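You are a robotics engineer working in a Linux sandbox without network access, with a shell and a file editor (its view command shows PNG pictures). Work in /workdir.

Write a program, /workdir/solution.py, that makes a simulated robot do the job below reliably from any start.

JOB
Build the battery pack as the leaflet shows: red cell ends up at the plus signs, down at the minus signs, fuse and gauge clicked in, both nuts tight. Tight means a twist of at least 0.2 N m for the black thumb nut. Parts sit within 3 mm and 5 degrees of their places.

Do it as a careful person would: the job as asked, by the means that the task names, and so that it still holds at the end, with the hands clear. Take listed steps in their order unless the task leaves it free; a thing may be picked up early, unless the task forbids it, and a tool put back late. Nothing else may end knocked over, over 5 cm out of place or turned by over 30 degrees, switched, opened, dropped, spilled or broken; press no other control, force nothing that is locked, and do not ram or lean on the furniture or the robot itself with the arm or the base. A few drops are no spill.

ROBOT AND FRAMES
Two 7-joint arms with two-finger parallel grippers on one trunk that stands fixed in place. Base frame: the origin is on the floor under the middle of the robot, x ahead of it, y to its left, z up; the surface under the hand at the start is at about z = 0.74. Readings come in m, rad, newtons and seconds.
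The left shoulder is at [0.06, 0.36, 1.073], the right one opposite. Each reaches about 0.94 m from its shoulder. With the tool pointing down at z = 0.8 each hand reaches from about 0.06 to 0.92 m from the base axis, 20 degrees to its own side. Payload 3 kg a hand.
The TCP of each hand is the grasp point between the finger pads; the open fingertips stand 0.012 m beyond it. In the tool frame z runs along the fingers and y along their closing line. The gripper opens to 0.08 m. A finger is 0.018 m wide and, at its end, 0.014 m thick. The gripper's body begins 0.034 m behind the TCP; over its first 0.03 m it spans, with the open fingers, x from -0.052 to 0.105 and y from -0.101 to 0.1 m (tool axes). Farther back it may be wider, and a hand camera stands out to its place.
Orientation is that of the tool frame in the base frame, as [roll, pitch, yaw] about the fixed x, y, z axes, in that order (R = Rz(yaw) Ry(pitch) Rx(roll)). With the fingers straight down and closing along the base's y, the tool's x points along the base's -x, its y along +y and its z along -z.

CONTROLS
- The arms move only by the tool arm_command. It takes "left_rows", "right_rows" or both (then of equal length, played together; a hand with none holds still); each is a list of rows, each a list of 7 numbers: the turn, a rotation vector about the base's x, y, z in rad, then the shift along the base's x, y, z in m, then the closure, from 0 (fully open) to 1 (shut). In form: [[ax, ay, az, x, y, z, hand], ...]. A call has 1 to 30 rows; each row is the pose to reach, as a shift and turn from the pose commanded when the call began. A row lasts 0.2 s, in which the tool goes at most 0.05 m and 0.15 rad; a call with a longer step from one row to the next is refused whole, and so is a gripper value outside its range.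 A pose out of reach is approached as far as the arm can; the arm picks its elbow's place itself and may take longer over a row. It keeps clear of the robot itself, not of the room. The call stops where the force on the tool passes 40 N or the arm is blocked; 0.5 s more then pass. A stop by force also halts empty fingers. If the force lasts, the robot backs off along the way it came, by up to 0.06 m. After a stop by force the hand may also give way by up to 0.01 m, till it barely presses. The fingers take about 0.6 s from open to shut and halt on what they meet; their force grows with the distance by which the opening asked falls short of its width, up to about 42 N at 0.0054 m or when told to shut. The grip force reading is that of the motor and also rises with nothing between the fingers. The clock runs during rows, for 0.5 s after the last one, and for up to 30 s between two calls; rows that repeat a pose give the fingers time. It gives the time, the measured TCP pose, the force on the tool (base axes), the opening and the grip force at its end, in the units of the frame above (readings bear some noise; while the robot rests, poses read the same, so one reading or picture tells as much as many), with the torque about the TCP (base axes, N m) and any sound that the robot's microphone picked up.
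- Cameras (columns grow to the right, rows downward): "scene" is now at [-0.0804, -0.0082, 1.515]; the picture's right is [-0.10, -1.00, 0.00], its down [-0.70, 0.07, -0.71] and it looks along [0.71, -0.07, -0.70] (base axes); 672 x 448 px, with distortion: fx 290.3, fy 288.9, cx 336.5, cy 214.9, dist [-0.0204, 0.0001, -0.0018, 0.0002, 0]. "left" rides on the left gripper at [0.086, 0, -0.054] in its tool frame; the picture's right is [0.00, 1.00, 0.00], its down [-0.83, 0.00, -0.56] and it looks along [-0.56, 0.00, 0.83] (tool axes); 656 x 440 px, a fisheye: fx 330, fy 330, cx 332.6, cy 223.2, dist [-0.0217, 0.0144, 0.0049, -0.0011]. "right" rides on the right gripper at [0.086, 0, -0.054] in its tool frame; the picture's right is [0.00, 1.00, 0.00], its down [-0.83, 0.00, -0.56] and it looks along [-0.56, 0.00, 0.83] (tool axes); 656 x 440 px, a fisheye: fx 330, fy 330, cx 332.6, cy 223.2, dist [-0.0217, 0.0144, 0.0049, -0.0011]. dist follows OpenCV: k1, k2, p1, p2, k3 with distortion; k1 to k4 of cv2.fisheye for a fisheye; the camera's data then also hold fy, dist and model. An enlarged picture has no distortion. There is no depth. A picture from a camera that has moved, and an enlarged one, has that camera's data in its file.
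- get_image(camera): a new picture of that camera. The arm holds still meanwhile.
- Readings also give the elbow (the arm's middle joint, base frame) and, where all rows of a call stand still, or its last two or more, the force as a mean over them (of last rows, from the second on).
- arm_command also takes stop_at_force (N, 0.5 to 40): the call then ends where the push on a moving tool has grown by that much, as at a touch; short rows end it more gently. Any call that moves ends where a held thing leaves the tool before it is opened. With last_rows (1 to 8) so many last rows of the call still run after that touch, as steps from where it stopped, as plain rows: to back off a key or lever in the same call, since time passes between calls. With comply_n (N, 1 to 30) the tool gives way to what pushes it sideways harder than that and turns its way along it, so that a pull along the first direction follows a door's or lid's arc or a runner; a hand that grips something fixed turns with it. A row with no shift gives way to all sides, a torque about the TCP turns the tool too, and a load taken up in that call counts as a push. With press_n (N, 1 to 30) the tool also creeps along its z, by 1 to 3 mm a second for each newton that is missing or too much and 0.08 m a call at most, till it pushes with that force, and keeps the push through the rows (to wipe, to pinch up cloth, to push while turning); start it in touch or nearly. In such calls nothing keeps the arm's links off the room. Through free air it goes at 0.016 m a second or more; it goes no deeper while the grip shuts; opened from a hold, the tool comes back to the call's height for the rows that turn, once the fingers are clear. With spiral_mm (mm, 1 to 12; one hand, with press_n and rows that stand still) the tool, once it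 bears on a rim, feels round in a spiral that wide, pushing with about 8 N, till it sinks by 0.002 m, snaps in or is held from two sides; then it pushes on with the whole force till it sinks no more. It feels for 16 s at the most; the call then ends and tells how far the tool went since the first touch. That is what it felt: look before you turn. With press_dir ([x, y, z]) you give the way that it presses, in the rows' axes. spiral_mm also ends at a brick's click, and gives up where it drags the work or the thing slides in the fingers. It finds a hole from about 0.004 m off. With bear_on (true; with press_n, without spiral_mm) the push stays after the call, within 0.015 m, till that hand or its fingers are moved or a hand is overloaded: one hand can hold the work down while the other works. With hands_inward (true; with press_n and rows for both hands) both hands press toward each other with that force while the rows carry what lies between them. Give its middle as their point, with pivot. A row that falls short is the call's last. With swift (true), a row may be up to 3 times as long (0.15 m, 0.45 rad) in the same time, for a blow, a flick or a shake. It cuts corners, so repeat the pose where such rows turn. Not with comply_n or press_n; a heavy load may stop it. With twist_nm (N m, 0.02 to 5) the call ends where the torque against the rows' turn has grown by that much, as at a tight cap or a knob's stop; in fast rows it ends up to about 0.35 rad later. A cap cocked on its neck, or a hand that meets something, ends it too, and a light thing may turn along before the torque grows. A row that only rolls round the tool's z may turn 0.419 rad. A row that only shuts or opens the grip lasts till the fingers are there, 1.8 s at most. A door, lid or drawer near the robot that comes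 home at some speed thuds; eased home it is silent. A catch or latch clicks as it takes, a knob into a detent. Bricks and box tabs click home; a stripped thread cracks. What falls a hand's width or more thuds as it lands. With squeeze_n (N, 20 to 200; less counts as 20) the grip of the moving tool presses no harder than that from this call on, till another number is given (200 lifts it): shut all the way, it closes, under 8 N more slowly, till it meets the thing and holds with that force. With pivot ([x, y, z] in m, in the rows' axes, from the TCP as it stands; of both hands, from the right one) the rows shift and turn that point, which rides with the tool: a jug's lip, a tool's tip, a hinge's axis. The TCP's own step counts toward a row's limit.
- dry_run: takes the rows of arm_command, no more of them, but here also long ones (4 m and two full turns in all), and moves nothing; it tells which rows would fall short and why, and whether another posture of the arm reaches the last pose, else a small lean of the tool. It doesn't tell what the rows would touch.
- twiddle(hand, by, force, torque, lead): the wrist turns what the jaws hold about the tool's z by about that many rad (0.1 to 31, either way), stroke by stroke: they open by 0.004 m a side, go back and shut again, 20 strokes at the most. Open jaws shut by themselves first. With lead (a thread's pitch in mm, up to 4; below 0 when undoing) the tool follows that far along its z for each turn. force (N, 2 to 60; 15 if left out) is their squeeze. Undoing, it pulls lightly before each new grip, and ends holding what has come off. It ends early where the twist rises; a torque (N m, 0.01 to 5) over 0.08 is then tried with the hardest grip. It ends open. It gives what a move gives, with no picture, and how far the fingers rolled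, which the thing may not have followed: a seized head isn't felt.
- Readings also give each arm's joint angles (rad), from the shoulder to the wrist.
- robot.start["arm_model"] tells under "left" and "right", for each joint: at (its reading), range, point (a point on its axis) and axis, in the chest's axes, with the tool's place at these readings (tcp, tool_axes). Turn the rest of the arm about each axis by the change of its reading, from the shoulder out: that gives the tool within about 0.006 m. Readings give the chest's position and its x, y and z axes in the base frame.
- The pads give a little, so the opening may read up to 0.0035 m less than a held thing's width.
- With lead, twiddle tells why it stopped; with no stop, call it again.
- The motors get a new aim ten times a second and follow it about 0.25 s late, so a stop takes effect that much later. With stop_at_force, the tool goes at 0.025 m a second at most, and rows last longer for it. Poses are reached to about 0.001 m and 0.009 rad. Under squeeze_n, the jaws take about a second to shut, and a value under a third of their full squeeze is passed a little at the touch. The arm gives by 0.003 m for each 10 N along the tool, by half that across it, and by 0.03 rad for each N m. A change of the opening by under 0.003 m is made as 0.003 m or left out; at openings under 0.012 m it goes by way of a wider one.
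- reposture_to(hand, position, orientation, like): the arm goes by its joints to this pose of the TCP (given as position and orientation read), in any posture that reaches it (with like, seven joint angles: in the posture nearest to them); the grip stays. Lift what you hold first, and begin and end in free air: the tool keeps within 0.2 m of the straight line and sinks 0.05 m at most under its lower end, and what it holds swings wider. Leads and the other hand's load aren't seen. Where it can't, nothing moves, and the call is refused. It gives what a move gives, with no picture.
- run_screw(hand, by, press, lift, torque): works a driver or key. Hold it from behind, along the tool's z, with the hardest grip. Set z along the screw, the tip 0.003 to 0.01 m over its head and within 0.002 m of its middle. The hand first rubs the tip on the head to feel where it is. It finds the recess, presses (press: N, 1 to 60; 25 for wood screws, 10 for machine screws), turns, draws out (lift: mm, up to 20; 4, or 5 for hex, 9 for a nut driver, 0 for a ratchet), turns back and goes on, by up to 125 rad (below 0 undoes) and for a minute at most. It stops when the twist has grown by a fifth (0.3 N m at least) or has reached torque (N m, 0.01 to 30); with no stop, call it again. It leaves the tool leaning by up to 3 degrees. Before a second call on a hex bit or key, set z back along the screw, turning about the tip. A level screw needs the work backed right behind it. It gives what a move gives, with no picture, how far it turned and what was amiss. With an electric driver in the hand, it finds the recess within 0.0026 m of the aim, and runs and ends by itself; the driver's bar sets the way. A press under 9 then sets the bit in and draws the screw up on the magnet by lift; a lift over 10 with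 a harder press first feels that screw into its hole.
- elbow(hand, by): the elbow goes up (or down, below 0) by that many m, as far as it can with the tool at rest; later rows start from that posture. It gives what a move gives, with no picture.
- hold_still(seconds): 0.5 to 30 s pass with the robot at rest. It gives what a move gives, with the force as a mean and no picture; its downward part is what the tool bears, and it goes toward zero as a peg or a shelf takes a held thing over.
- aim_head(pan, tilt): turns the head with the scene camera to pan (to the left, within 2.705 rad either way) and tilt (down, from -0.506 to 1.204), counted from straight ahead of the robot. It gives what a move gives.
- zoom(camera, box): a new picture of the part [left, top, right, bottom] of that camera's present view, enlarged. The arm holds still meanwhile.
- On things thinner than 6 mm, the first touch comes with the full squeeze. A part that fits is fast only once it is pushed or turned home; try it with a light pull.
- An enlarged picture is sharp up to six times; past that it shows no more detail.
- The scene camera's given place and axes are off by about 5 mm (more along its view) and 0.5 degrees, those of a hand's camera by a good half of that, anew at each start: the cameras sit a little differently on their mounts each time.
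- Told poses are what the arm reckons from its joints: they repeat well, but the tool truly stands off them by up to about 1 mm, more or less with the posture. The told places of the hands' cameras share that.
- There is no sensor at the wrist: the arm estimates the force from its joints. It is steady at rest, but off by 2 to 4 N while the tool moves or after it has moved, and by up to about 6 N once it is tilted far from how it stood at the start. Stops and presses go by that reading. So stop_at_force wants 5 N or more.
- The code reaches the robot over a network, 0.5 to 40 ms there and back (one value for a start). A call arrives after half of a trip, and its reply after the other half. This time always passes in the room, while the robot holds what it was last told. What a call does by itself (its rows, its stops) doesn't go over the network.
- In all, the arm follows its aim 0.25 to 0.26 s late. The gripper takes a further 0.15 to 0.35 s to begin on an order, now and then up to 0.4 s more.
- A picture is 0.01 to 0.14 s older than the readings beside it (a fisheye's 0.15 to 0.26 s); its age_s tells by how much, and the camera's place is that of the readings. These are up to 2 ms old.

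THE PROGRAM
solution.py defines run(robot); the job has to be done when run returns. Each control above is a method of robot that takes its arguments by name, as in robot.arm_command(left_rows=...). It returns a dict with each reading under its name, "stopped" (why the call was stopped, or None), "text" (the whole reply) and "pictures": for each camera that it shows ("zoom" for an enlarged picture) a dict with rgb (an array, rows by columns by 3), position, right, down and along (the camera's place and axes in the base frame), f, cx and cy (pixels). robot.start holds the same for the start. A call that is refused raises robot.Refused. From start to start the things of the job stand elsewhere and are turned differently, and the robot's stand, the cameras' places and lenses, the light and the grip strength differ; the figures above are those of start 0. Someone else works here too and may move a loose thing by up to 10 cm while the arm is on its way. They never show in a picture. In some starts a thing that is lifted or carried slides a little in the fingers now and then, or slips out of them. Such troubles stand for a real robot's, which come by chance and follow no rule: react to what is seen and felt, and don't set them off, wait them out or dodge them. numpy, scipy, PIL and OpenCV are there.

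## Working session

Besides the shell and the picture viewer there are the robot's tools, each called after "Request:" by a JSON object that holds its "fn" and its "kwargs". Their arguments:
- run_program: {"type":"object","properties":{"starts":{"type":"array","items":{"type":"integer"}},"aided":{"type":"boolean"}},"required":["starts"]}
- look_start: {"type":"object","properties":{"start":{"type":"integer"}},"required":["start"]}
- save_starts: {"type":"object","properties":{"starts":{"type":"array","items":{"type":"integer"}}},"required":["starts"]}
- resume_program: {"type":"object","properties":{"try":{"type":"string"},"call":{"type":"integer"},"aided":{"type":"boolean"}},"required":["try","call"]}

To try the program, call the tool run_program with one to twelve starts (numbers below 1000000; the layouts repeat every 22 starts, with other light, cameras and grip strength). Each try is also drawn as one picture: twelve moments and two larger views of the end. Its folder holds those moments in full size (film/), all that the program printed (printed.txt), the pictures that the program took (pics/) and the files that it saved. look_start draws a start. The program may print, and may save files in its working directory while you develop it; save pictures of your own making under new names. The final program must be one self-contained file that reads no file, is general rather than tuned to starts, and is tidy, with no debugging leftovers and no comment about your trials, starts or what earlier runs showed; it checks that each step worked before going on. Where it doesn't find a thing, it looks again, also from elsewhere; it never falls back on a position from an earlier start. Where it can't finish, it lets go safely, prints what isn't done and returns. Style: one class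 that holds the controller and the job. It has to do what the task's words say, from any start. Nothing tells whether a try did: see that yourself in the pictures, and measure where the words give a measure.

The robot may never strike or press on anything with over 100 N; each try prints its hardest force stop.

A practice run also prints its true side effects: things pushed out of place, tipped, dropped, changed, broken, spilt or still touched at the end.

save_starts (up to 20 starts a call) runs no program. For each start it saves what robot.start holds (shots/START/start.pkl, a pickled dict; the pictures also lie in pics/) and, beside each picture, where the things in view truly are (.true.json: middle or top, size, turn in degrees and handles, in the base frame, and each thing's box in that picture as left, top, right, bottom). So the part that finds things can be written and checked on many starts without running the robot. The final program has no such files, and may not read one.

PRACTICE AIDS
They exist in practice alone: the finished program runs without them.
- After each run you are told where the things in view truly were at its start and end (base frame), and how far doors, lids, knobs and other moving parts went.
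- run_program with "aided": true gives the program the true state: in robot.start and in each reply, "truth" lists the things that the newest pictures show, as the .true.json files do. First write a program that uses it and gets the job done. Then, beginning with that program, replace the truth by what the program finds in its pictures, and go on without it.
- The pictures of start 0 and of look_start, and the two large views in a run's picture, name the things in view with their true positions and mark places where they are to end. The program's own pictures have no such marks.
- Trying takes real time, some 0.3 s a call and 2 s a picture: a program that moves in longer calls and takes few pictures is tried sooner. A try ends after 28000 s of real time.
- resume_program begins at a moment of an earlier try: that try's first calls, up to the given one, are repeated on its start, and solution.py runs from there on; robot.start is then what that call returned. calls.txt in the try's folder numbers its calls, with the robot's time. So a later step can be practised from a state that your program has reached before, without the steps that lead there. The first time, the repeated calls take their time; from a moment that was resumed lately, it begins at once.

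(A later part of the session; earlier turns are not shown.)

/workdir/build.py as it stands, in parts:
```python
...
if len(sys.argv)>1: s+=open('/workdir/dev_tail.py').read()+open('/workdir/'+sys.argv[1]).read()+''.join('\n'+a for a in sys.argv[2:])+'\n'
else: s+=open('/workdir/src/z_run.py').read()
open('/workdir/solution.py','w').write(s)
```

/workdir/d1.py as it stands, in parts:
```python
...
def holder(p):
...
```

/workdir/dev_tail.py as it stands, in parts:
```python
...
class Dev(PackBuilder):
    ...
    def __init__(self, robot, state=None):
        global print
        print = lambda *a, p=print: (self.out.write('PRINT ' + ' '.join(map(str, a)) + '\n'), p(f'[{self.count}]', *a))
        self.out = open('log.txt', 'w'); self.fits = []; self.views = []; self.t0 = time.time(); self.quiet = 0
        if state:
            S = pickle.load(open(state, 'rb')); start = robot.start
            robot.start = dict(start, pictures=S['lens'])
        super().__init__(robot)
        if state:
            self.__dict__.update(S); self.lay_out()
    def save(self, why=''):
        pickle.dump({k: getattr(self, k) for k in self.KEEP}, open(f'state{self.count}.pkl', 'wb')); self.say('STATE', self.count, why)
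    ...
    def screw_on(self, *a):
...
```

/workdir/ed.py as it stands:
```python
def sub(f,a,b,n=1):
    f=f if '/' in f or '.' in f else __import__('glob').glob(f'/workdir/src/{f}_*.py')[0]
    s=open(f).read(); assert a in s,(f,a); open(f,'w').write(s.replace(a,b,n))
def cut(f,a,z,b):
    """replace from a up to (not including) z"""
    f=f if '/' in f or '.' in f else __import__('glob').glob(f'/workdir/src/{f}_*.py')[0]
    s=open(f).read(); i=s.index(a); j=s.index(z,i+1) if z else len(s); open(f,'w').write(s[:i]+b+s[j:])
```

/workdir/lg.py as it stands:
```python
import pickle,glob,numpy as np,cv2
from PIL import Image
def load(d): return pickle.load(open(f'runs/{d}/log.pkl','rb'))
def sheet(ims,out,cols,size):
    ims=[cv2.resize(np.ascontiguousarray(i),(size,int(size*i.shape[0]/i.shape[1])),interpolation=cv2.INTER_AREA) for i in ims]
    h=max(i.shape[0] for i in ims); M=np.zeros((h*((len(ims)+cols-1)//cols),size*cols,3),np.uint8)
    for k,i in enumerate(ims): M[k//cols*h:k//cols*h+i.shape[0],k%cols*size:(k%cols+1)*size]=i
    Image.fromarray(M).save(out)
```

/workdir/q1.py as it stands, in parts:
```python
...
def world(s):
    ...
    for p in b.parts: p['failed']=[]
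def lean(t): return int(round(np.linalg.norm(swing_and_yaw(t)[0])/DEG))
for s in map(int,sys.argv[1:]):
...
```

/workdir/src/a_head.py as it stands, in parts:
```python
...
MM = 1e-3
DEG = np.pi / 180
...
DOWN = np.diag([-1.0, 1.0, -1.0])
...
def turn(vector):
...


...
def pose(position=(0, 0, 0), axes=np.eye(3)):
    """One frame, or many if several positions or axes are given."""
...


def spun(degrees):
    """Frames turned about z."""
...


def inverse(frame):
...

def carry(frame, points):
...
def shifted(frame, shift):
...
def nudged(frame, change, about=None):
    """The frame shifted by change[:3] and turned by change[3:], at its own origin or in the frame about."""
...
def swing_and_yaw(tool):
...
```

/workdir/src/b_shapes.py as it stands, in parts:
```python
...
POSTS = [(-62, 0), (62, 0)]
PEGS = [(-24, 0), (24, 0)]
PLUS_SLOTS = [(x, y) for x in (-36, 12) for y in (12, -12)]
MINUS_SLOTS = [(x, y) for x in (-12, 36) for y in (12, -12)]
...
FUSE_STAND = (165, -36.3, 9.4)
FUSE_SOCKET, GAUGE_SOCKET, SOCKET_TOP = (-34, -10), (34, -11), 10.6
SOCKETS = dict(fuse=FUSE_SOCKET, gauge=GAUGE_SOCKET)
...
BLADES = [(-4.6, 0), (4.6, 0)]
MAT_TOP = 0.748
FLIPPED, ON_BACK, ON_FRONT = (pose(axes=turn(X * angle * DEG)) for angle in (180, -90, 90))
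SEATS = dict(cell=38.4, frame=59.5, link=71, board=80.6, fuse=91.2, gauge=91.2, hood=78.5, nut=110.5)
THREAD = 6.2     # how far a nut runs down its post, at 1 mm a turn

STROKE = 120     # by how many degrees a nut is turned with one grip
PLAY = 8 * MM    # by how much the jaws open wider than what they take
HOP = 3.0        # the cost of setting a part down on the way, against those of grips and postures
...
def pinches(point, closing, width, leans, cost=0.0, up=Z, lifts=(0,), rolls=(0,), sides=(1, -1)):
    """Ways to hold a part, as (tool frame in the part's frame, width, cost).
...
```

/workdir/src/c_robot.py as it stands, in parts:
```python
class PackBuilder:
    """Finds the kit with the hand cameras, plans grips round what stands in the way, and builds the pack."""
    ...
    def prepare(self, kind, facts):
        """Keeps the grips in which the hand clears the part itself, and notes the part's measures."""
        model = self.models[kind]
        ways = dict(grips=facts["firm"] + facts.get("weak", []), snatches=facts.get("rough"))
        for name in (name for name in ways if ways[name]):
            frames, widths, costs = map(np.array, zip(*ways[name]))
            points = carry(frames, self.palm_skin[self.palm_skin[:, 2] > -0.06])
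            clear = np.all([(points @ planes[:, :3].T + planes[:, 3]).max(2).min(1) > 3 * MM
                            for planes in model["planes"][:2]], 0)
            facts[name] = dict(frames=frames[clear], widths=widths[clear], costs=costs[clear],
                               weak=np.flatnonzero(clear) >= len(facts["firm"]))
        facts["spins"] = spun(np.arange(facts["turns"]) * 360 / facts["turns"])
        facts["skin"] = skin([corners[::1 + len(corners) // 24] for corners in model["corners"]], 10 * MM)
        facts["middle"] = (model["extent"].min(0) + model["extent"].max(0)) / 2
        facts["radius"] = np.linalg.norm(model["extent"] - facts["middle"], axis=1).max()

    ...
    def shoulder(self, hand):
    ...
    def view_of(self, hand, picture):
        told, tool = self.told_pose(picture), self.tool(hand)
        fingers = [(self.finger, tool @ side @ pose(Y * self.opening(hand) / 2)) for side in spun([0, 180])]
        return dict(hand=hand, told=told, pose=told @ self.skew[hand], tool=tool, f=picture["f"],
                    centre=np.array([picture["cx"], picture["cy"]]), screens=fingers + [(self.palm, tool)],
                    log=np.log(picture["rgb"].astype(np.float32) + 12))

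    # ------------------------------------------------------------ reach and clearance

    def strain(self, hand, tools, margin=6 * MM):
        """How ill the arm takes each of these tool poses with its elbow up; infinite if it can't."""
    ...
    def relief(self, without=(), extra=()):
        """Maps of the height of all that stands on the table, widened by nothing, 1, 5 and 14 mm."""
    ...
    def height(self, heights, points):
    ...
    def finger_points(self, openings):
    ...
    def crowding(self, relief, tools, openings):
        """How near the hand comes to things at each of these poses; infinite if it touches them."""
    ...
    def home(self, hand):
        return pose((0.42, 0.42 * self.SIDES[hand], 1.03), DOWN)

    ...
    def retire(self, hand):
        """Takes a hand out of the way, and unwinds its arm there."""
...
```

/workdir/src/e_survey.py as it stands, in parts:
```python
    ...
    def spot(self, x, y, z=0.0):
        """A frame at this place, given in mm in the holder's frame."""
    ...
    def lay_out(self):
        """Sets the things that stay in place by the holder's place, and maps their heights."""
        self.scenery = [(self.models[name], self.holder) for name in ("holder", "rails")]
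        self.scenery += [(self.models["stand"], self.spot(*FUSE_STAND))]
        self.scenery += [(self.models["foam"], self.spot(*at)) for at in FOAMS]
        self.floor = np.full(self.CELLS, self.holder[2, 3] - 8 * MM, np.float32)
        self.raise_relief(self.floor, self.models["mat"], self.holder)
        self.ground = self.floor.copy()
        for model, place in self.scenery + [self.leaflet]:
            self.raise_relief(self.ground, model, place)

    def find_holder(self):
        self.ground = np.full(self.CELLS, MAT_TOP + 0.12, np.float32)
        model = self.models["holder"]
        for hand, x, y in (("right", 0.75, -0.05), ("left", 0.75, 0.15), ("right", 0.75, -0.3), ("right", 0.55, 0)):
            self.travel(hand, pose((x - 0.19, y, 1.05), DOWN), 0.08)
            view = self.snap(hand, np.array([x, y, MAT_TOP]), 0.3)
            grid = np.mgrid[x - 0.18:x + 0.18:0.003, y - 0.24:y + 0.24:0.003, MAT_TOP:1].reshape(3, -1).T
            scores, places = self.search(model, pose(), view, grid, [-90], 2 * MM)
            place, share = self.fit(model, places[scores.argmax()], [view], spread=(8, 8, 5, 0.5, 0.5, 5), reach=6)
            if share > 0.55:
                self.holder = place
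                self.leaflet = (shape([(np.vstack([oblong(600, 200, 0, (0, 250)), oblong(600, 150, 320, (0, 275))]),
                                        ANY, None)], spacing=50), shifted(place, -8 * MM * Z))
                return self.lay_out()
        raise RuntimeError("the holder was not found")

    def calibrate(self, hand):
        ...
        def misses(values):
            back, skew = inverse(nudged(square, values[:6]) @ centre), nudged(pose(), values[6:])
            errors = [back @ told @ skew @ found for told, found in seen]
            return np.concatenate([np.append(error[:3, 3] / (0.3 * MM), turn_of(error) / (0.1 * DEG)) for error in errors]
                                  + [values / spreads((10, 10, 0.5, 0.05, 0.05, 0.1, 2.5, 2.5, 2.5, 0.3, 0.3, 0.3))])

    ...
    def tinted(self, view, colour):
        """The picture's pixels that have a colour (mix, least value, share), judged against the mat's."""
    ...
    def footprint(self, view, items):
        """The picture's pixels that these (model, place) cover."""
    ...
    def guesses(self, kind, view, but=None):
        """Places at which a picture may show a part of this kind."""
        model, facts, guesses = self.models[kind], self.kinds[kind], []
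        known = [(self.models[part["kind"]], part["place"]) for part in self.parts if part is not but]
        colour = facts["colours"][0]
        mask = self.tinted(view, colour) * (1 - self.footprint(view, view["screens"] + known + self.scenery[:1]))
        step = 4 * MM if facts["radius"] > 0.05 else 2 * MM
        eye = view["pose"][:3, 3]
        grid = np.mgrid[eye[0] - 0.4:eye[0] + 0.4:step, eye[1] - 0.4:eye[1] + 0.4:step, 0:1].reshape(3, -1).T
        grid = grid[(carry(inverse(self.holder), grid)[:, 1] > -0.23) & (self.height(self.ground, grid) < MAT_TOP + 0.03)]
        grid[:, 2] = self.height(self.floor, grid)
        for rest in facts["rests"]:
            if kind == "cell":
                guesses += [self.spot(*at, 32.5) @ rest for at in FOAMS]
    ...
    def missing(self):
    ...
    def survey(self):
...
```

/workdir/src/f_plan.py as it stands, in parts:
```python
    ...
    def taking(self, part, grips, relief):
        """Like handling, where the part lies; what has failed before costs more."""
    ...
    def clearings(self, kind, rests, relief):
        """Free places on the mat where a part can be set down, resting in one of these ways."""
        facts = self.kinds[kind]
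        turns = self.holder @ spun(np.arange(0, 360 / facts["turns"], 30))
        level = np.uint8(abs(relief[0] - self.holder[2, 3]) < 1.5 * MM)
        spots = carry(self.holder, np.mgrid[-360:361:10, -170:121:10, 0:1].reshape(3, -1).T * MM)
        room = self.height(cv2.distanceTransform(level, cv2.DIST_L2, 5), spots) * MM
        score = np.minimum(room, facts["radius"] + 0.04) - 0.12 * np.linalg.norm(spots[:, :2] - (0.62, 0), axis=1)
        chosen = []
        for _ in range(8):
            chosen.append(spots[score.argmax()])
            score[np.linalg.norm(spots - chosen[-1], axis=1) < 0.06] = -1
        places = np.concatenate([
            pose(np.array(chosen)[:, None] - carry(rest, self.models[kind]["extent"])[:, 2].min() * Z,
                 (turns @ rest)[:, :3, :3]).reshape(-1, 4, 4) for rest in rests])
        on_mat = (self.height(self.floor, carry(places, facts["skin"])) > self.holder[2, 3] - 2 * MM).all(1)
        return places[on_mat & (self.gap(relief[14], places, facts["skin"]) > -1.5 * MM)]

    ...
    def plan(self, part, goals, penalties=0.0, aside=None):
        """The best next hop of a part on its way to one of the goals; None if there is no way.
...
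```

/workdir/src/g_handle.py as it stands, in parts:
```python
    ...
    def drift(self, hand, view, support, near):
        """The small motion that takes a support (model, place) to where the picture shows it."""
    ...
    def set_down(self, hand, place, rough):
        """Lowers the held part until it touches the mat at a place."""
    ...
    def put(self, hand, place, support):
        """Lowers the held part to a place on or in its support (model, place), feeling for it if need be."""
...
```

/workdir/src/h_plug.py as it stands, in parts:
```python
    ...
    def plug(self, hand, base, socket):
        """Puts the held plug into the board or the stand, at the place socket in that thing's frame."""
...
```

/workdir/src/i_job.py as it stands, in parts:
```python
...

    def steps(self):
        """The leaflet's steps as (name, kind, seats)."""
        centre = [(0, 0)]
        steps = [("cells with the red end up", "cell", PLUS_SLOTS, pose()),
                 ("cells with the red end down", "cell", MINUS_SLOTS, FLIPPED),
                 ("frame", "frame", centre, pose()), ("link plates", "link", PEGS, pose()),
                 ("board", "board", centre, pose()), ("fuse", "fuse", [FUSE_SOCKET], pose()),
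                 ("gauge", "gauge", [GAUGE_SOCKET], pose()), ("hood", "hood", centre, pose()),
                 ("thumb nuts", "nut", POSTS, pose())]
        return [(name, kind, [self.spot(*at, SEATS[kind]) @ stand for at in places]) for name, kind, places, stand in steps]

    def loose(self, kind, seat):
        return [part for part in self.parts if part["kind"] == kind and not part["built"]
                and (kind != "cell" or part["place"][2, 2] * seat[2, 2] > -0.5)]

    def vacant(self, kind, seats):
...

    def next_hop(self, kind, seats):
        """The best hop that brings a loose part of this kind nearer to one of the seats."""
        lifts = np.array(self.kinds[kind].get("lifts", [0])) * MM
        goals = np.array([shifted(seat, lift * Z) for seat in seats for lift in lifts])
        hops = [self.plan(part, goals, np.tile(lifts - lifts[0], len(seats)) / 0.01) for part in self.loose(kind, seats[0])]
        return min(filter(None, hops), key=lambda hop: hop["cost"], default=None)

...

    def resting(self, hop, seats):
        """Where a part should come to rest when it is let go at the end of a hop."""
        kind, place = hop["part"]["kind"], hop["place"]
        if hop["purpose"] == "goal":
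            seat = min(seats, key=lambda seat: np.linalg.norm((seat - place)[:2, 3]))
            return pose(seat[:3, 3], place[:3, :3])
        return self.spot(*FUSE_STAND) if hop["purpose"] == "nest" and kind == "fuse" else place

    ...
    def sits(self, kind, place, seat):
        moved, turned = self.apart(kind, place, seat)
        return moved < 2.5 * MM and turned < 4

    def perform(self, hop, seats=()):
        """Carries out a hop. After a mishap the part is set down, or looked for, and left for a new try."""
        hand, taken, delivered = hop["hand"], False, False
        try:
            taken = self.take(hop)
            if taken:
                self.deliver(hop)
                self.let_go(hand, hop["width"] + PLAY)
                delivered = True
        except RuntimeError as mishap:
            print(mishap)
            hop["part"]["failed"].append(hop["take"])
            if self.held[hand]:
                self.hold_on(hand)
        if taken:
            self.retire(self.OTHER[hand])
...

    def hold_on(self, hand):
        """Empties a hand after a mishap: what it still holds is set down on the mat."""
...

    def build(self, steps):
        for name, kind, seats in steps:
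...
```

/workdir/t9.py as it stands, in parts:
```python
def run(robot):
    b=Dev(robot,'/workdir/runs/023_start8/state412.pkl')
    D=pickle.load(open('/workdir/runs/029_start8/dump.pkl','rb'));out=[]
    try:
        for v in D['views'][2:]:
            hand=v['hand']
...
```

View /workdir/v/a.png

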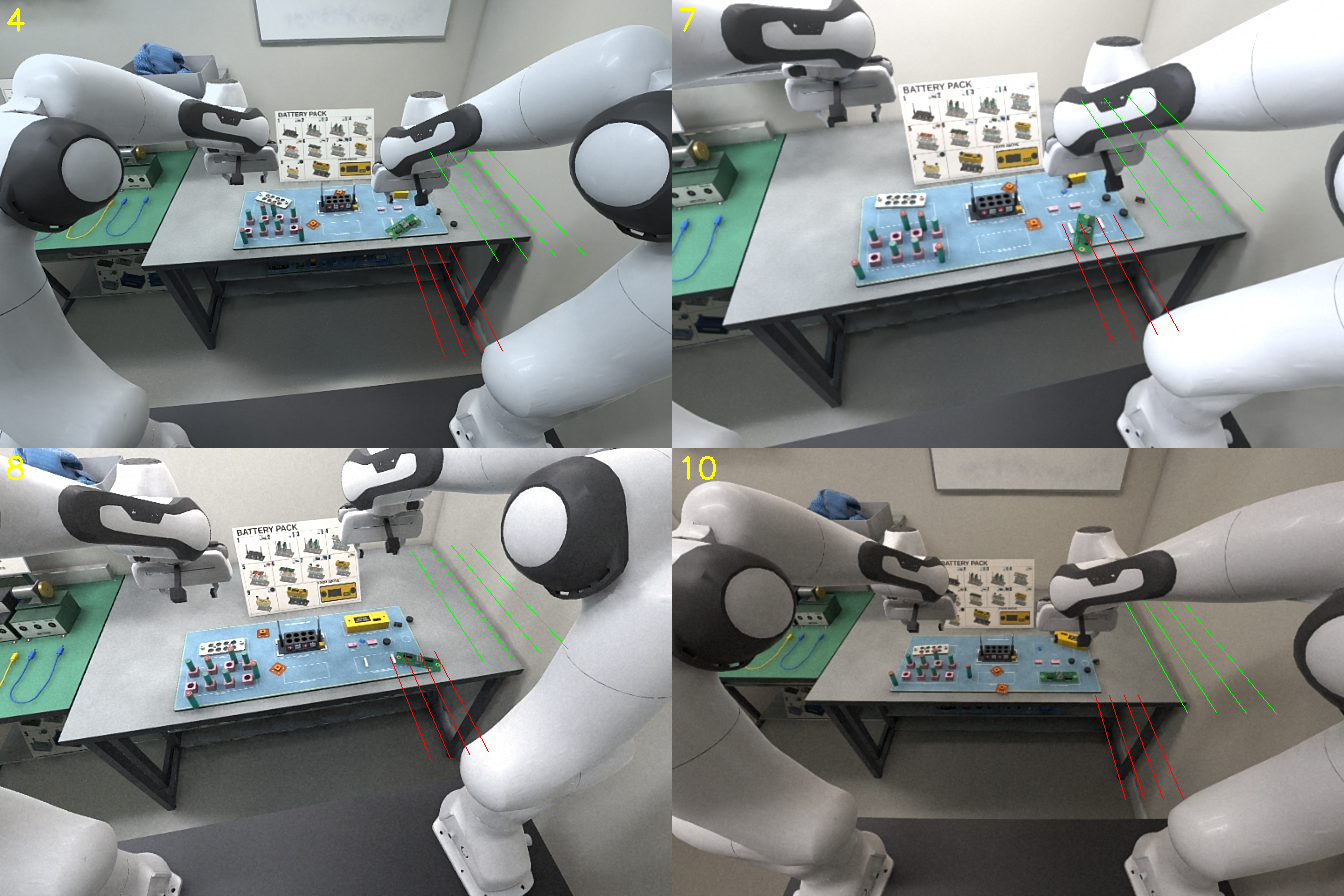

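```bash
cd /workdir; export OMP_NUM_THREADS=1; cat > /tmp/e.py <<'E'
import sys; sys.path.insert(0,'/workdir')
from ed import *
sub('b','MAT_TOP = 0.748\n','MAT_TOP = 0.748\nWALL = 0.65      # the hands stay within so many m to the right of the holder, as the table ends at a wall\n')
sub('e','''        self.ground = self.floor.copy()
''','''        self.ground = self.floor.copy()
        self.ground[:, :max(0, int((self.holder[1, 3] - WALL - self.CORNER[1]) / MM))] = 2
''')
sub('c','''        return pose((0.42, 0.42 * self.SIDES[hand], 1.03), DOWN)''','''        limit = -1 if self.holder is None else round(self.holder[1, 3] - WALL + 0.15, 1)
        return pose((0.42, max(limit, 0.42 * self.SIDES[hand]), 1.03), DOWN)''')
sub('e','''        mask = self.tinted(view, colour) * (1 - self.footprint(view, view["screens"] + known + self.scenery[:1]))''',
'''        fixed = [self.leaflet] + self.scenery[:1 if kind == "cell" else None]
        mask = self.tinted(view, colour) * (1 - self.footprint(view, view["screens"] + known + fixed))''')
E
python /tmp/e.py
cat > q2.py <<'E'
import sys;A=sys.argv[1:];sys.argv=sys.argv[:1];exec(open('q1.py').read())
ims=[]
for s in map(int,A):
    world(s);r=b.relief();h=r[0];c=((b.holder[:2,3]-b.CORNER)/MM).astype(int)
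    im=np.clip((h[c[0]-220:c[0]+220,c[1]-500:c[1]+420][::-1,::-1]-.735)/.06,0,1)**.6
    im=cv2.applyColorMap((im*255).astype(np.uint8),cv2.COLORMAP_TURBO)[...,::-1].copy();cv2.putText(im,f'{s} {b.holder[:2,3]}',(5,30),0,.8,(255,255,255),2);ims.append(im)
    out=[]
    for p in b.parts:
        if p['kind']=='cell': continue
        f=b.kinds[p['kind']];rel=b.relief([p])
        out.append(p['kind']+' '+'/'.join(f"{b.taking(p,f[g],rel)[0].min():.1f}" for g in('grips','snatches') if g in f))
    print(s,out)
Image.fromarray(np.vstack([np.hstack(ims[i:i+2]) for i in range(0,len(ims),2)])).save('v/a.png')
E
python q2.py 1 4 5 7
```

```text
1 ['hood 0.0', 'board 0.0', 'frame 0.2', 'link inf/inf', 'link 0.0/0.0', 'nut 0.0', 'nut 0.0', 'fuse inf/1.1', 'gauge inf/0.4']
4 ['hood 0.4', 'board 0.0', 'frame 3.9', 'link inf/inf', 'link 0.5/0.2', 'nut 0.0', 'nut 0.0', 'fuse 0.0/0.3', 'gauge 0.0/0.0']
5 ['hood 0.0', 'board 0.0', 'frame 0.2', 'link 1.3/1.0', 'link 0.0/0.0', 'nut 0.0', 'nut 0.2', 'fuse inf/0.9', 'gauge 0.6/0.0']
7 ['hood 0.0', 'board 2.0', 'frame 0.1', 'link 0.0/0.0', 'link 0.0/0.0', 'nut 0.0', 'nut 0.0', 'fuse 0.2/0.3', 'gauge 0.0/0.0']
```

View /workdir/v/a.png

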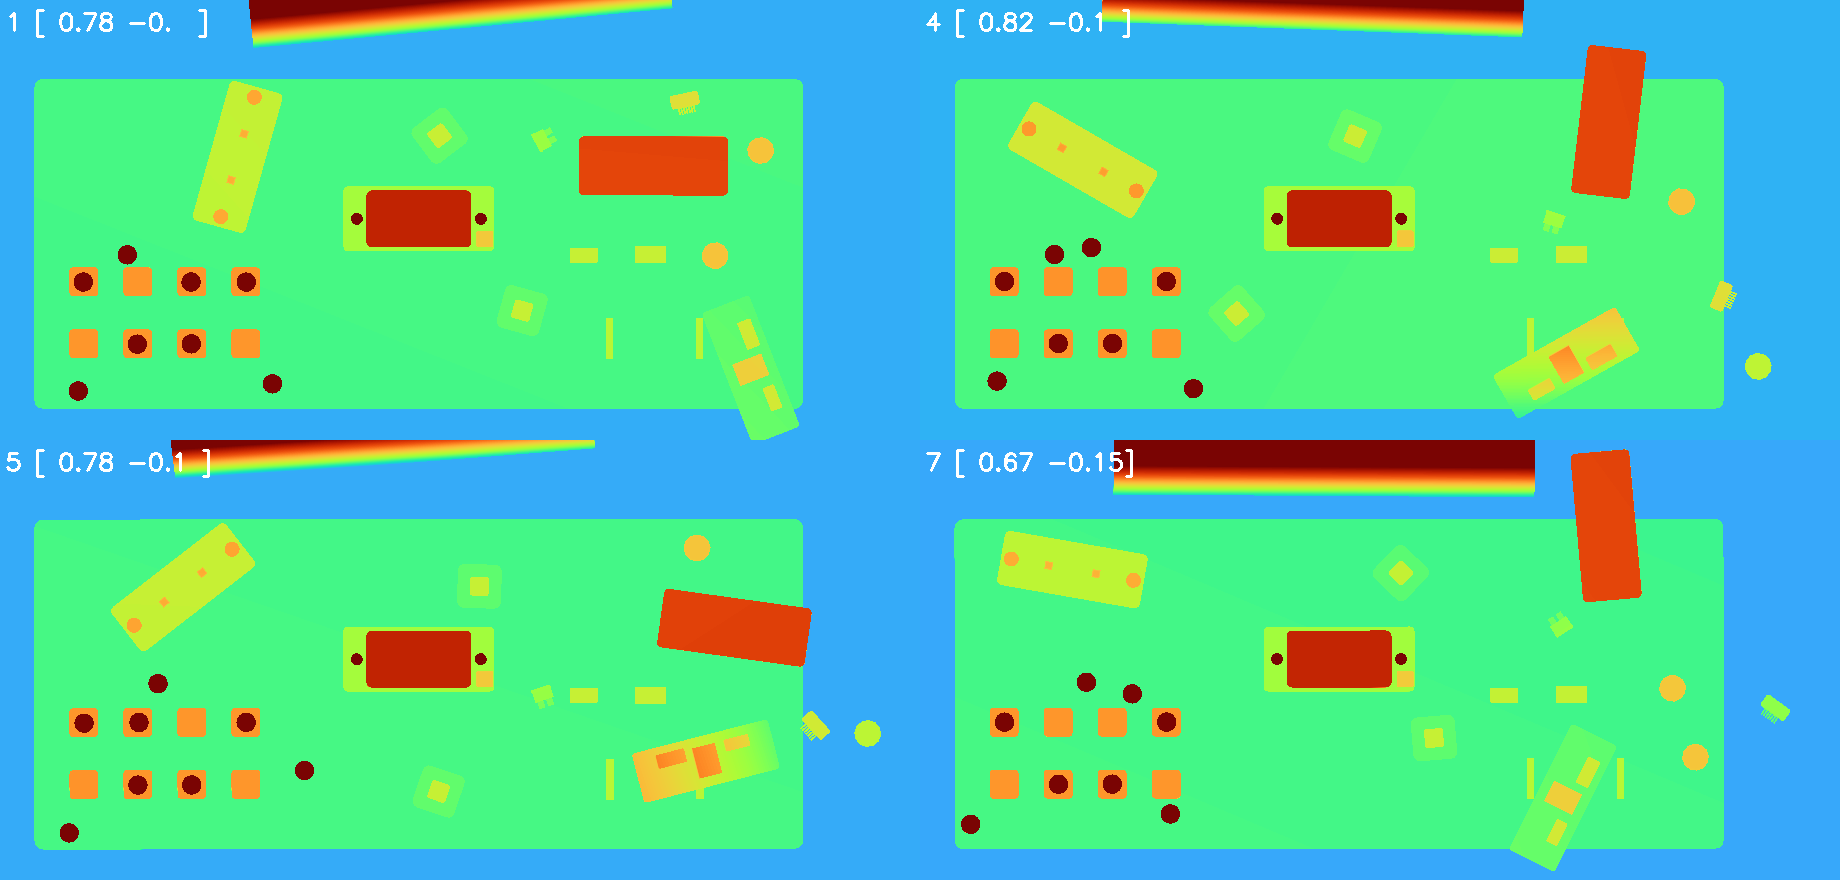

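```bash
cd /workdir; export OMP_NUM_THREADS=1; cat > q3.py <<'E'
import sys;A=sys.argv[1:];sys.argv=sys.argv[:1];exec(open('q1.py').read())
rng=np.random.default_rng(0)
for s in map(int,A):
    world(s);p=max((p for p in b.parts if p['kind']=='link'),key=lambda p:p['place'][0,3]);rel=b.relief([p]);c=p['place'][:3,3]
    print(s,c,[np.linalg.norm((c-b.shoulder(h))[:2]).round(3) for h in b.SIDES])
    N=60000
    yaw=rng.uniform(-np.pi,np.pi,N);pitch=rng.uniform(-45,45,N)*DEG;roll=rng.uniform(-20,20,N)*DEG;op=rng.choice([0,.04,.08],N)
    R=turn(np.outer(yaw,Z))@turn(np.outer(pitch,Y))@turn(np.outer(roll,X))@DOWN
    tips=np.array([[x,y,z] for x,z in((6.5,12),(-6.5,12),(9,9.5),(-9,9.5)) for y in(0,14)])*MM
    tips=tips+op[:,None,None]/2*Y
    W=tips@R.transpose(0,2,1);low=W[np.arange(N),W[...,2].argmin(1)]
    for name,r,z in(('boss',5,9.5),('plate',17,1.5)):
        loc=rng.choice([-1,1],(N,2))*r if name=='boss' else np.array([[17,17],[17,-17],[-17,17],[-17,-17],[17,0],[-17,0],[0,17],[0,-17]])[rng.integers(0,8,N)]
        pt=carry(p['place'],np.c_[loc,np.full(N,z)]*MM)
        T=pose(pt-low,R)
        for h in b.SIDES:
            cost=b.strain(h,T);k=np.flatnonzero(np.isfinite(cost))
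            cost[k]+=b.crowding(rel,T[k],op[k]);k=np.flatnonzero(np.isfinite(cost));k=k[np.argsort(cost[k])]
            print('  ',name,h,len(k),[(round(cost[i],1),int(yaw[i]/DEG),int(pitch[i]/DEG),int(roll[i]/DEG),op[i]) for i in k[:3]])
            for dy in(-.09,.09):
                ok=k
                for f in np.linspace(.15,1,7):
                    t=shifted(T[ok],dy*f*Y);ok=ok[np.isfinite(b.strain(h,t)+b.crowding(rel,t,op[ok]))] if len(ok) else ok
                print('       drag',dy,len(ok))
E
python q3.py 1 4 2>&1 | sed 's/np.float64//g'
```

```text
1 [ 0.86 -0.02  0.75] [(0.885), (0.868)]
   boss left 0 []
       drag -0.09 0
       drag 0.09 0
   boss right 35 [((0.6), 27, -31, -11, (0.08)), ((0.6), 3, -27, -4, (0.08)), ((0.6), 25, -31, 0, (0.08))]
       drag -0.09 0
       drag 0.09 0
   plate left 0 []
       drag -0.09 0
       drag 0.09 0
   plate right 8 [((0.6), 19, -35, -9, (0.08)), ((0.6), -6, -22, -6, (0.08)), ((0.8), 19, -33, -2, (0.08))]
       drag -0.09 0
       drag 0.09 0
4 [ 0.91 -0.12  0.75] [(0.972), (0.882)]
   boss left 0 []
       drag -0.09 0
       drag 0.09 0
   boss right 0 []
       drag -0.09 0
       drag 0.09 0
   plate left 0 []
       drag -0.09 0
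       drag 0.09 0
   plate right 0 []
       drag -0.09 0
       drag 0.09 0
```

```bash
cd /workdir; export OMP_NUM_THREADS=1; grep -n "scenery" src/*.py dev_tail.py off.py o7.py q1.py | cut -c1-190
```

```text
src/c_robot.py:26:        self.holder, self.scenery, self.parts, self.mat_colour = None, [], [], {}
src/e_survey.py:9:        self.scenery = [(self.models[name], self.holder) for name in ("holder", "rails")]
src/e_survey.py:10:        self.scenery += [(self.models["stand"], self.spot(*FUSE_STAND))]
src/e_survey.py:11:        self.scenery += [(self.models["foam"], self.spot(*at)) for at in FOAMS]
src/e_survey.py:16:        for model, place in self.scenery + [self.leaflet]:
src/e_survey.py:94:        items = self.scenery + [(self.models[part["kind"]], part["place"]) for part in self.parts if part is not but]
src/e_survey.py:102:        fixed = [self.leaflet] + self.scenery[:1 if kind == "cell" else None]
src/h_plug.py:60:                sights += [(*below, view, [above, self.scenery[0]] + fingers), (*above, view, [below] + fingers)]
src/h_plug.py:111:        tools = self.drift(hand, view, self.scenery[0], place[:3, 3]) @ place @ spun(STROKE / 2 - arc) @ self.held[hand][1]
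src/i_job.py:40:            self.put(hand, place, min(self.scenery, key=lambda item: np.linalg.norm((item[1] - place)[:2, 3])))
src/i_job.py:48:            self.put(hand, place, frame if kind == "link" else self.scenery[0])
```

```bash
cd /workdir; export OMP_NUM_THREADS=1; cat > /tmp/e.py <<'E'
import sys; sys.path.insert(0,'/workdir')
from ed import *
sub('b','SEATS = dict(cell','SEATS = dict(holder=0, cell')
sub('b','''THREAD = 6.2''','''STEPS = [("holder", "holder", [(0, 0)], pose()),
         ("cells with the red end up", "cell", PLUS_SLOTS, pose()),
         ("cells with the red end down", "cell", MINUS_SLOTS, FLIPPED),
         ("frame", "frame", [(0, 0)], pose()), ("link plates", "link", PEGS, pose()),
         ("board", "board", [(0, 0)], pose()), ("fuse", "fuse", [FUSE_SOCKET], pose()),
         ("gauge", "gauge", [GAUGE_SOCKET], pose()), ("hood", "hood", [(0, 0)], pose()),
         ("thumb nuts", "nut", POSTS, pose())]
THREAD = 6.2''')
sub('b','''    return dict(
        hood=dict(''','''    return dict(
        holder=dict(
            count=1, turns=1, rests=level, colours=[(dark, 0.45, 0.3)],
            firm=[grip for at in POSTS for grip in pinches((*at, 92), X, 5.8, leans[:7])]),
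        hood=dict(''')
sub('e','''        self.scenery = [(self.models[name], self.holder) for name in ("holder", "rails")]
        self.scenery += [(self.models["stand"], self.spot(*FUSE_STAND))]
''','''        self.scenery = [(self.models["rails"], self.holder), (self.models["stand"], self.spot(*FUSE_STAND))]
''')
sub('e','''    def find_holder(self):''','''    def the(self, kind):
        for part in self.parts:
            if part["kind"] == kind:
                return part
        raise RuntimeError(f"the {kind} is lost")

    def item(self, part):
        return self.models[part["kind"]], part["place"]

    def find_holder(self):''')
sub('e','''                self.holder = place
''','''                self.holder, self.parts = place, [dict(kind="holder", place=place, built=True, failed=[])]
''')
sub('e','''nudged(pose(), values[6:])
        self.lay_out()''','''nudged(pose(), values[6:])
        self.the("holder")["place"] = self.holder
        self.lay_out()''')
sub('e','[(self.models[part["kind"]], part["place"]) for part in self.parts if part is not but]','[self.item(part) for part in self.parts if part is not but]',2)
sub('e','self.scenery[:1 if kind == "cell" else None]','self.scenery * (kind != "cell")')
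sub('c','''[(self.models[part["kind"]], part["place"]) for part in self.parts
''','''[self.item(part) for part in self.parts
''')
sub('h','[above, self.scenery[0]]','[above, self.item(self.the("holder"))]')
sub('h','''        tools = self.drift(hand, view, self.scenery[0], place[:3, 3]) @ place @ spun(STROKE / 2 - arc) @ self.held[hand][1]
''','''        place = self.drift(hand, view, self.item(self.the("holder")), place[:3, 3]) @ place
        tools = place @ spun(STROKE / 2 - arc) @ self.held[hand][1]
''')
sub('f','''        room = self.height(''','''        local = carry(inverse(self.holder), spots)
        spots = spots[(abs(local[:, 0]) > 0.13) | (local[:, 1] < -0.07)]
        room = self.height(''')
cut('i','    def steps(','    def loose(','''    def steps(self, base):
        """The leaflet's steps as (name, kind, seats), for a holder that stands at base."""
        return [(name, kind, [(self.holder if kind == "holder" else base) @ pose(np.append(at, SEATS[kind]) * MM) @ stand
                              for at in places]) for name, kind, places, stand in STEPS]

''')
cut('i','    def next_hop(','    def resting(','''    def goals(self, kind, seats):
        """The places over these seats at which a part may be let go, with their costs."""
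        lifts = np.array(self.kinds[kind].get("lifts", [0])) * MM
        return (np.array([shifted(seat, lift * Z) for seat in seats for lift in lifts]),
                np.tile(lifts - lifts[0], len(seats)) / 0.01)

    def next_hop(self, kind, seats):
        """The best hop that brings a loose part of this kind nearer to one of the seats, or clears its way."""
        parts = self.loose(kind, seats[0])
        hops = list(filter(None, (self.plan(part, *self.goals(kind, seats)) for part in parts)))
        return min(hops or filter(None, map(self.unblock, parts)), key=lambda hop: hop["cost"], default=None)

    def move_aside(self, part, aside=lambda places: np.ones(len(places), bool)):
        """The best hop of a part to a free place, among those that aside allows."""
        seats = [seat for _, kind, seats in self.steps(self.holder) if kind == part["kind"] for seat in seats]
        return self.plan(part, *self.goals(part["kind"], seats), aside)

    def access(self, part, without=(), extra=()):
        """The least cost of taking a part in any way, and the tool's pose for that."""
        facts, relief = self.kinds[part["kind"]], self.relief([part, *without], extra)
        options = [self.taking(part, facts[name], relief) for name in ("grips", "snatches") if name in facts]
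        return min(((cost.min(), tools.reshape(-1, 4, 4)[cost.argmin()]) for cost, tools in options),
                   key=lambda option: option[0])

    def unblock(self, part):
        """A hop that takes a neighbour out of the way of the hand that is to take this part; None if none does."""
        empty = sum(other["built"] for other in self.parts) == 1
        others = [other for other in self.parts
                  if other is not part and (not other["built"] or empty and other["kind"] == "holder")]
        for other in sorted(others, key=lambda other: np.linalg.norm((other["place"] - part["place"])[:2, 3]))[:4]:
            cost, tool = self.access(part, [other])
            if cost < min(self.access(part)[0] - 1, 100):
                hand = cKDTree(carry(tool, np.vstack([self.finger_points(0.04), self.palm_skin])))
                points = self.kinds[other["kind"]]["skin"]
                hop = self.move_aside(other, lambda places: hand.query(carry(places, points))[0].min(1) > 0.035)
                if hop:
                    return hop
        return None

    def make_room(self):
        """Moves the parts that the growing pack would put out of reach, while the holder can still give way."""
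        kinds, pack = [], []
        for _, kind, seats in self.steps(self.holder):
            for _ in range(6):
                gone = [part for part in self.parts if part["kind"] in kinds]
                shut_in = [part for part in self.loose(kind, seats[0]) if kind not in ("holder", "cell")
                           and self.access(part, gone, pack)[0] > min(self.access(part)[0] + HOP, 100)]
                hop = shut_in and (self.move_aside(shut_in[0]) or self.unblock(shut_in[0]))
                if not hop:
                    break
                self.perform(hop)
            kinds.append(kind)
            pack += [(self.models[kind], seat) for seat in seats]

    def deliver(self, hop):
        """Brings the held part to the hop's place, by the means that suit it."""
        hand, place, kind, holder = hop["hand"], hop["place"], hop["part"]["kind"], self.the("holder")
        if hop["purpose"] == "stage" or kind == "holder":
            self.set_down(hand, place, hop["rough"])
        elif hop["purpose"] == "nest" and kind == "fuse":
            stand = dict(kind="stand", place=self.spot(*FUSE_STAND))
            self.plug(hand, stand, inverse(stand["place"]) @ place)
        elif hop["purpose"] == "nest":
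            self.put(hand, place, min(self.scenery, key=lambda item: np.linalg.norm((item[1] - place)[:2, 3])))
        elif kind == "nut":
            self.screw_on(hand, place, hop["width"] + PLAY)
        elif kind in SOCKETS:
            self.plug(hand, self.the("board"), inverse(holder["place"] @ pose(SEATS["board"] * MM * Z)) @ place)
        elif kind == "link":
            self.put(hand, place, (self.models["frame"], holder["place"] @ pose(SEATS["frame"] * MM * Z)))
        else:
            self.put(hand, place, self.item(holder))

''')
sub('i','''        return moved < 2.5 * MM and turned < 4''','''        return moved < 1.6 * MM and turned < 1.5 if kind == "holder" else moved < 2.5 * MM and turned < 4''')
sub('i','''            if taken:
                self.deliver(hop)''','''            if taken:
                hop["part"]["built"] = False
                self.deliver(hop)''')
cut('i','    def build(',None,'''    def carry_out(self, step):
        """Fills the seats of one of the leaflet's steps."""
        name, kind, seats = self.steps(self.the("holder")["place"])[step]
        for _ in range(6 + 4 * len(seats)):
            if not self.vacant(kind, seats):
                return
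            hop = self.next_hop(kind, self.vacant(kind, seats))
            if hop is None:
                raise RuntimeError(f"there is no way to fit the {name}")
            self.perform(hop, seats)
        if self.vacant(kind, seats):
            raise RuntimeError(f"too many tries at the {name}")

    def build(self):
        """Does the whole job, and tells what is left undone if it can't."""
        step = 0
        try:
            self.survey()
            self.make_room()
            for step in range(len(STEPS)):
                self.carry_out(step)
            print("The pack is built.")
        except (RuntimeError, self.robot.Refused) as trouble:
            print(f"Stopped: {trouble}. Not done: {', '.join(name for name, *_ in STEPS[step:])}.")
        for hand in self.SIDES:
            try:
                if self.held[hand]:
                    self.hold_on(hand)
                self.retire(hand)
            except (RuntimeError, self.robot.Refused) as trouble:
                print(f"The {hand} hand could not be cleared: {trouble}.")
''')
open('/workdir/src/z_run.py','w').write('''

def run(robot):
    PackBuilder(robot).build()
''')
sub('dev_tail.py','''self.__dict__.update(S); self.lay_out()''','''self.__dict__.update(S); self.lay_out()
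            if 'holder' in self.missing(): self.parts.insert(0, dict(kind='holder', place=self.holder, built=True, failed=[]))''')
cut('q1.py','def lean(',None,'''    b.parts.insert(0,dict(kind='holder',place=b.holder,built=True,failed=[]))
def lean(t): return int(round(np.linalg.norm(swing_and_yaw(t)[0])/DEG))
def perform(h,seats=()):
    h['put']=h['place']@inverse(h['part']['place'])@h['take'];kind=h['part']['kind']
    if kind!='cell' or h['cost']>2 or h['purpose']!='goal': out.append(f"{kind[:3]}{h['hand'][0].upper()}{lean(h['take'])}/{lean(h['put'])}{'~'*int(h['rough'])}{'' if h['purpose']=='goal' else '>'+h['purpose'][0]}({h['cost']:.1f})")
    h['part'].update(place=b.resting(h,seats),built=h['purpose']=='goal')
b.perform=perform
for s in map(int,sys.argv[1:]):
    world(s);t=time.time();out=[];b.make_room();out.append(f'|{time.time()-t:.0f}s|')
    for step in range(len(STEPS)):
        try: b.carry_out(step)
        except RuntimeError as e:
            out.append(f'FAIL {e}');_,kind,seats=b.steps(b.holder)[step]
            for p,q in zip(b.loose(kind,seats[0]),b.vacant(kind,seats)): p.update(place=q,built=True)
    print(s,round(time.time()-t),'s',' '.join(out),flush=True)
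''')
E
python /tmp/e.py; (python q1.py 1 5 0 3 8 9 > /tmp/a.txt 2>&1 &  python q1.py 4 7 2 6 10 > /tmp/b.txt 2>&1; wait); cat /tmp/a.txt /tmp/b.txt
```

```text
1 27 s holL0/0>s(3.0) linR30/30>s(4.1) |9s| holL0/0(0.0) fraL14/14(0.1) linR0/0(0.1) linL0/0(0.2) boaR14/14(0.4) fusR22/22~>s(10.9) fusL34/53>n(5.6) fusR14/14(0.2) gauR22/22~>s(7.9) gauL45/45>n(4.4) gauL14/14(0.1) hooR14/14(0.1) nutR0/0(0.0) nutR22/22(0.9)
5 16 s linR7/7>s(4.3) |5s| fraL14/14>s(3.4) fraR7/7(0.0) linR0/0(0.0) linR0/0(0.0) boaR6/0(0.1) fusR22/22~>s(10.7) fusR50/34>n(6.7) fusR0/0(0.0) gauR0/0>s(8.2) gauR45/45>n(4.6) gauR7/7(0.3) hooR0/0(0.0) nutR0/0(0.0) nutR14/14(0.3)
0 24 s |3s| fraL14/14(0.1) linL30/30(1.6) linL28/28~>s(4.4) linR0/0(0.2) boaR19/22(1.1) fusL46/38>n(7.3) fusR14/14(0.2) gauR0/0>s(7.4) gauL45/45>n(4.4) gauL14/14(0.1) hooR7/7(0.8) nutR0/0(0.0) nutR22/22(0.9)
3 15 s |3s| fraL7/7(0.0) linL0/0(0.0) linL0/0(0.0) boaR5/0(0.2) fusR22/22~>s(9.3) fusL34/56>n(5.2) fusR0/0(0.0) gauR0/0>s(7.5) gauL45/45>n(4.5) gauL0/0(0.0) hooR0/0(0.0) nutR0/0(0.0) nutR0/0(0.0)
8 15 s |3s| fraL7/7(0.0) linL0/0(0.0) linL0/0(0.0) boaR4/0(0.3) fusR22/22~>s(11.4) fusL50/37>n(6.6) fusR0/0(0.0) gauR30/30>s(9.5) gauR45/45>n(4.7) gauR7/7(0.3) hooR0/0(0.0) nutR0/0(0.0) nutR22/22(1.2)
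9 22 s |3s| fraL7/7(0.1) linL0/0(0.0) linL14/14(0.6) boaR0/0(0.0) fusR22/22~>s(10.9) fusR50/37>n(6.4) fusR0/0(0.0) gauR22/22~>s(8.0) gauL45/45>n(4.5) gauL0/0(0.0) hooR7/7(0.3) nutR0/0(0.0) nutR0/0(0.1)
4 23 s holR7/7>s(3.1) linR37/37~>s(6.5) |12s| holR7/7(0.0) celR38/38(3.1) celL30/30(3.3) celL0/0>n(3.5) fraL22/22>s(6.8) fraR14/14(0.6) linR14/14(0.9) linR30/30(1.4) boaR19/22(0.5) fusR0/0>s(10.3) fusR46/38>n(7.3) fusR14/14(0.5) gauR45/45>n(5.1) gauR7/7(0.0) hooR30/30>s(5.1) hooR14/14(1.6) nutR7/7(0.1) nutR30/30(1.7)
7 14 s |3s| fraL7/7(0.0) linR7/7(0.1) linR0/0(0.5) boaR0/0(2.0) FAIL there is no way to fit the fuse gauR45/45>n(4.8) gauR7/7(0.3) hooR0/0(0.0) nutR0/0(0.0) nutR0/0(0.0)
2 15 s |4s| fraL23/22(3.9) linL0/0(0.0) linL0/0(0.0) boaR0/0(0.0) fusR22/22~>s(10.7) fusR50/37>n(6.4) fusR0/0(0.0) gauR45/45>n(6.4) gauR7/7(0.3) hooR1/0(0.0) nutR0/0(0.0) nutR7/7(0.1)
6 14 s |3s| fraL22/22(4.5) linR0/0(0.0) linR14/14(0.4) boaR10/0(0.2) fusR15/15>s(10.2) fusR50/34>n(7.0) fusR0/0(0.0) gauR15/15>s(7.8) gauR45/45>n(4.6) gauR7/7(0.3) hooR0/0(0.0) nutR0/0(0.0) nutR0/0(0.0)
10 15 s |4s| fraL7/7(0.0) linL0/0(0.0) linR30/30(1.8) boaL14/14(0.1) fusR15/15>s(11.8) fusR46/38>n(7.8) fusR30/30(1.2) gauR15/15>s(8.9) gauL45/45>n(4.6) gauL0/0(0.0) hooR14/14>s(3.5) hooL7/7(0.0) nutR7/7(0.1) nutR0/0>s(3.0) nutL0/0(0.0)
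```

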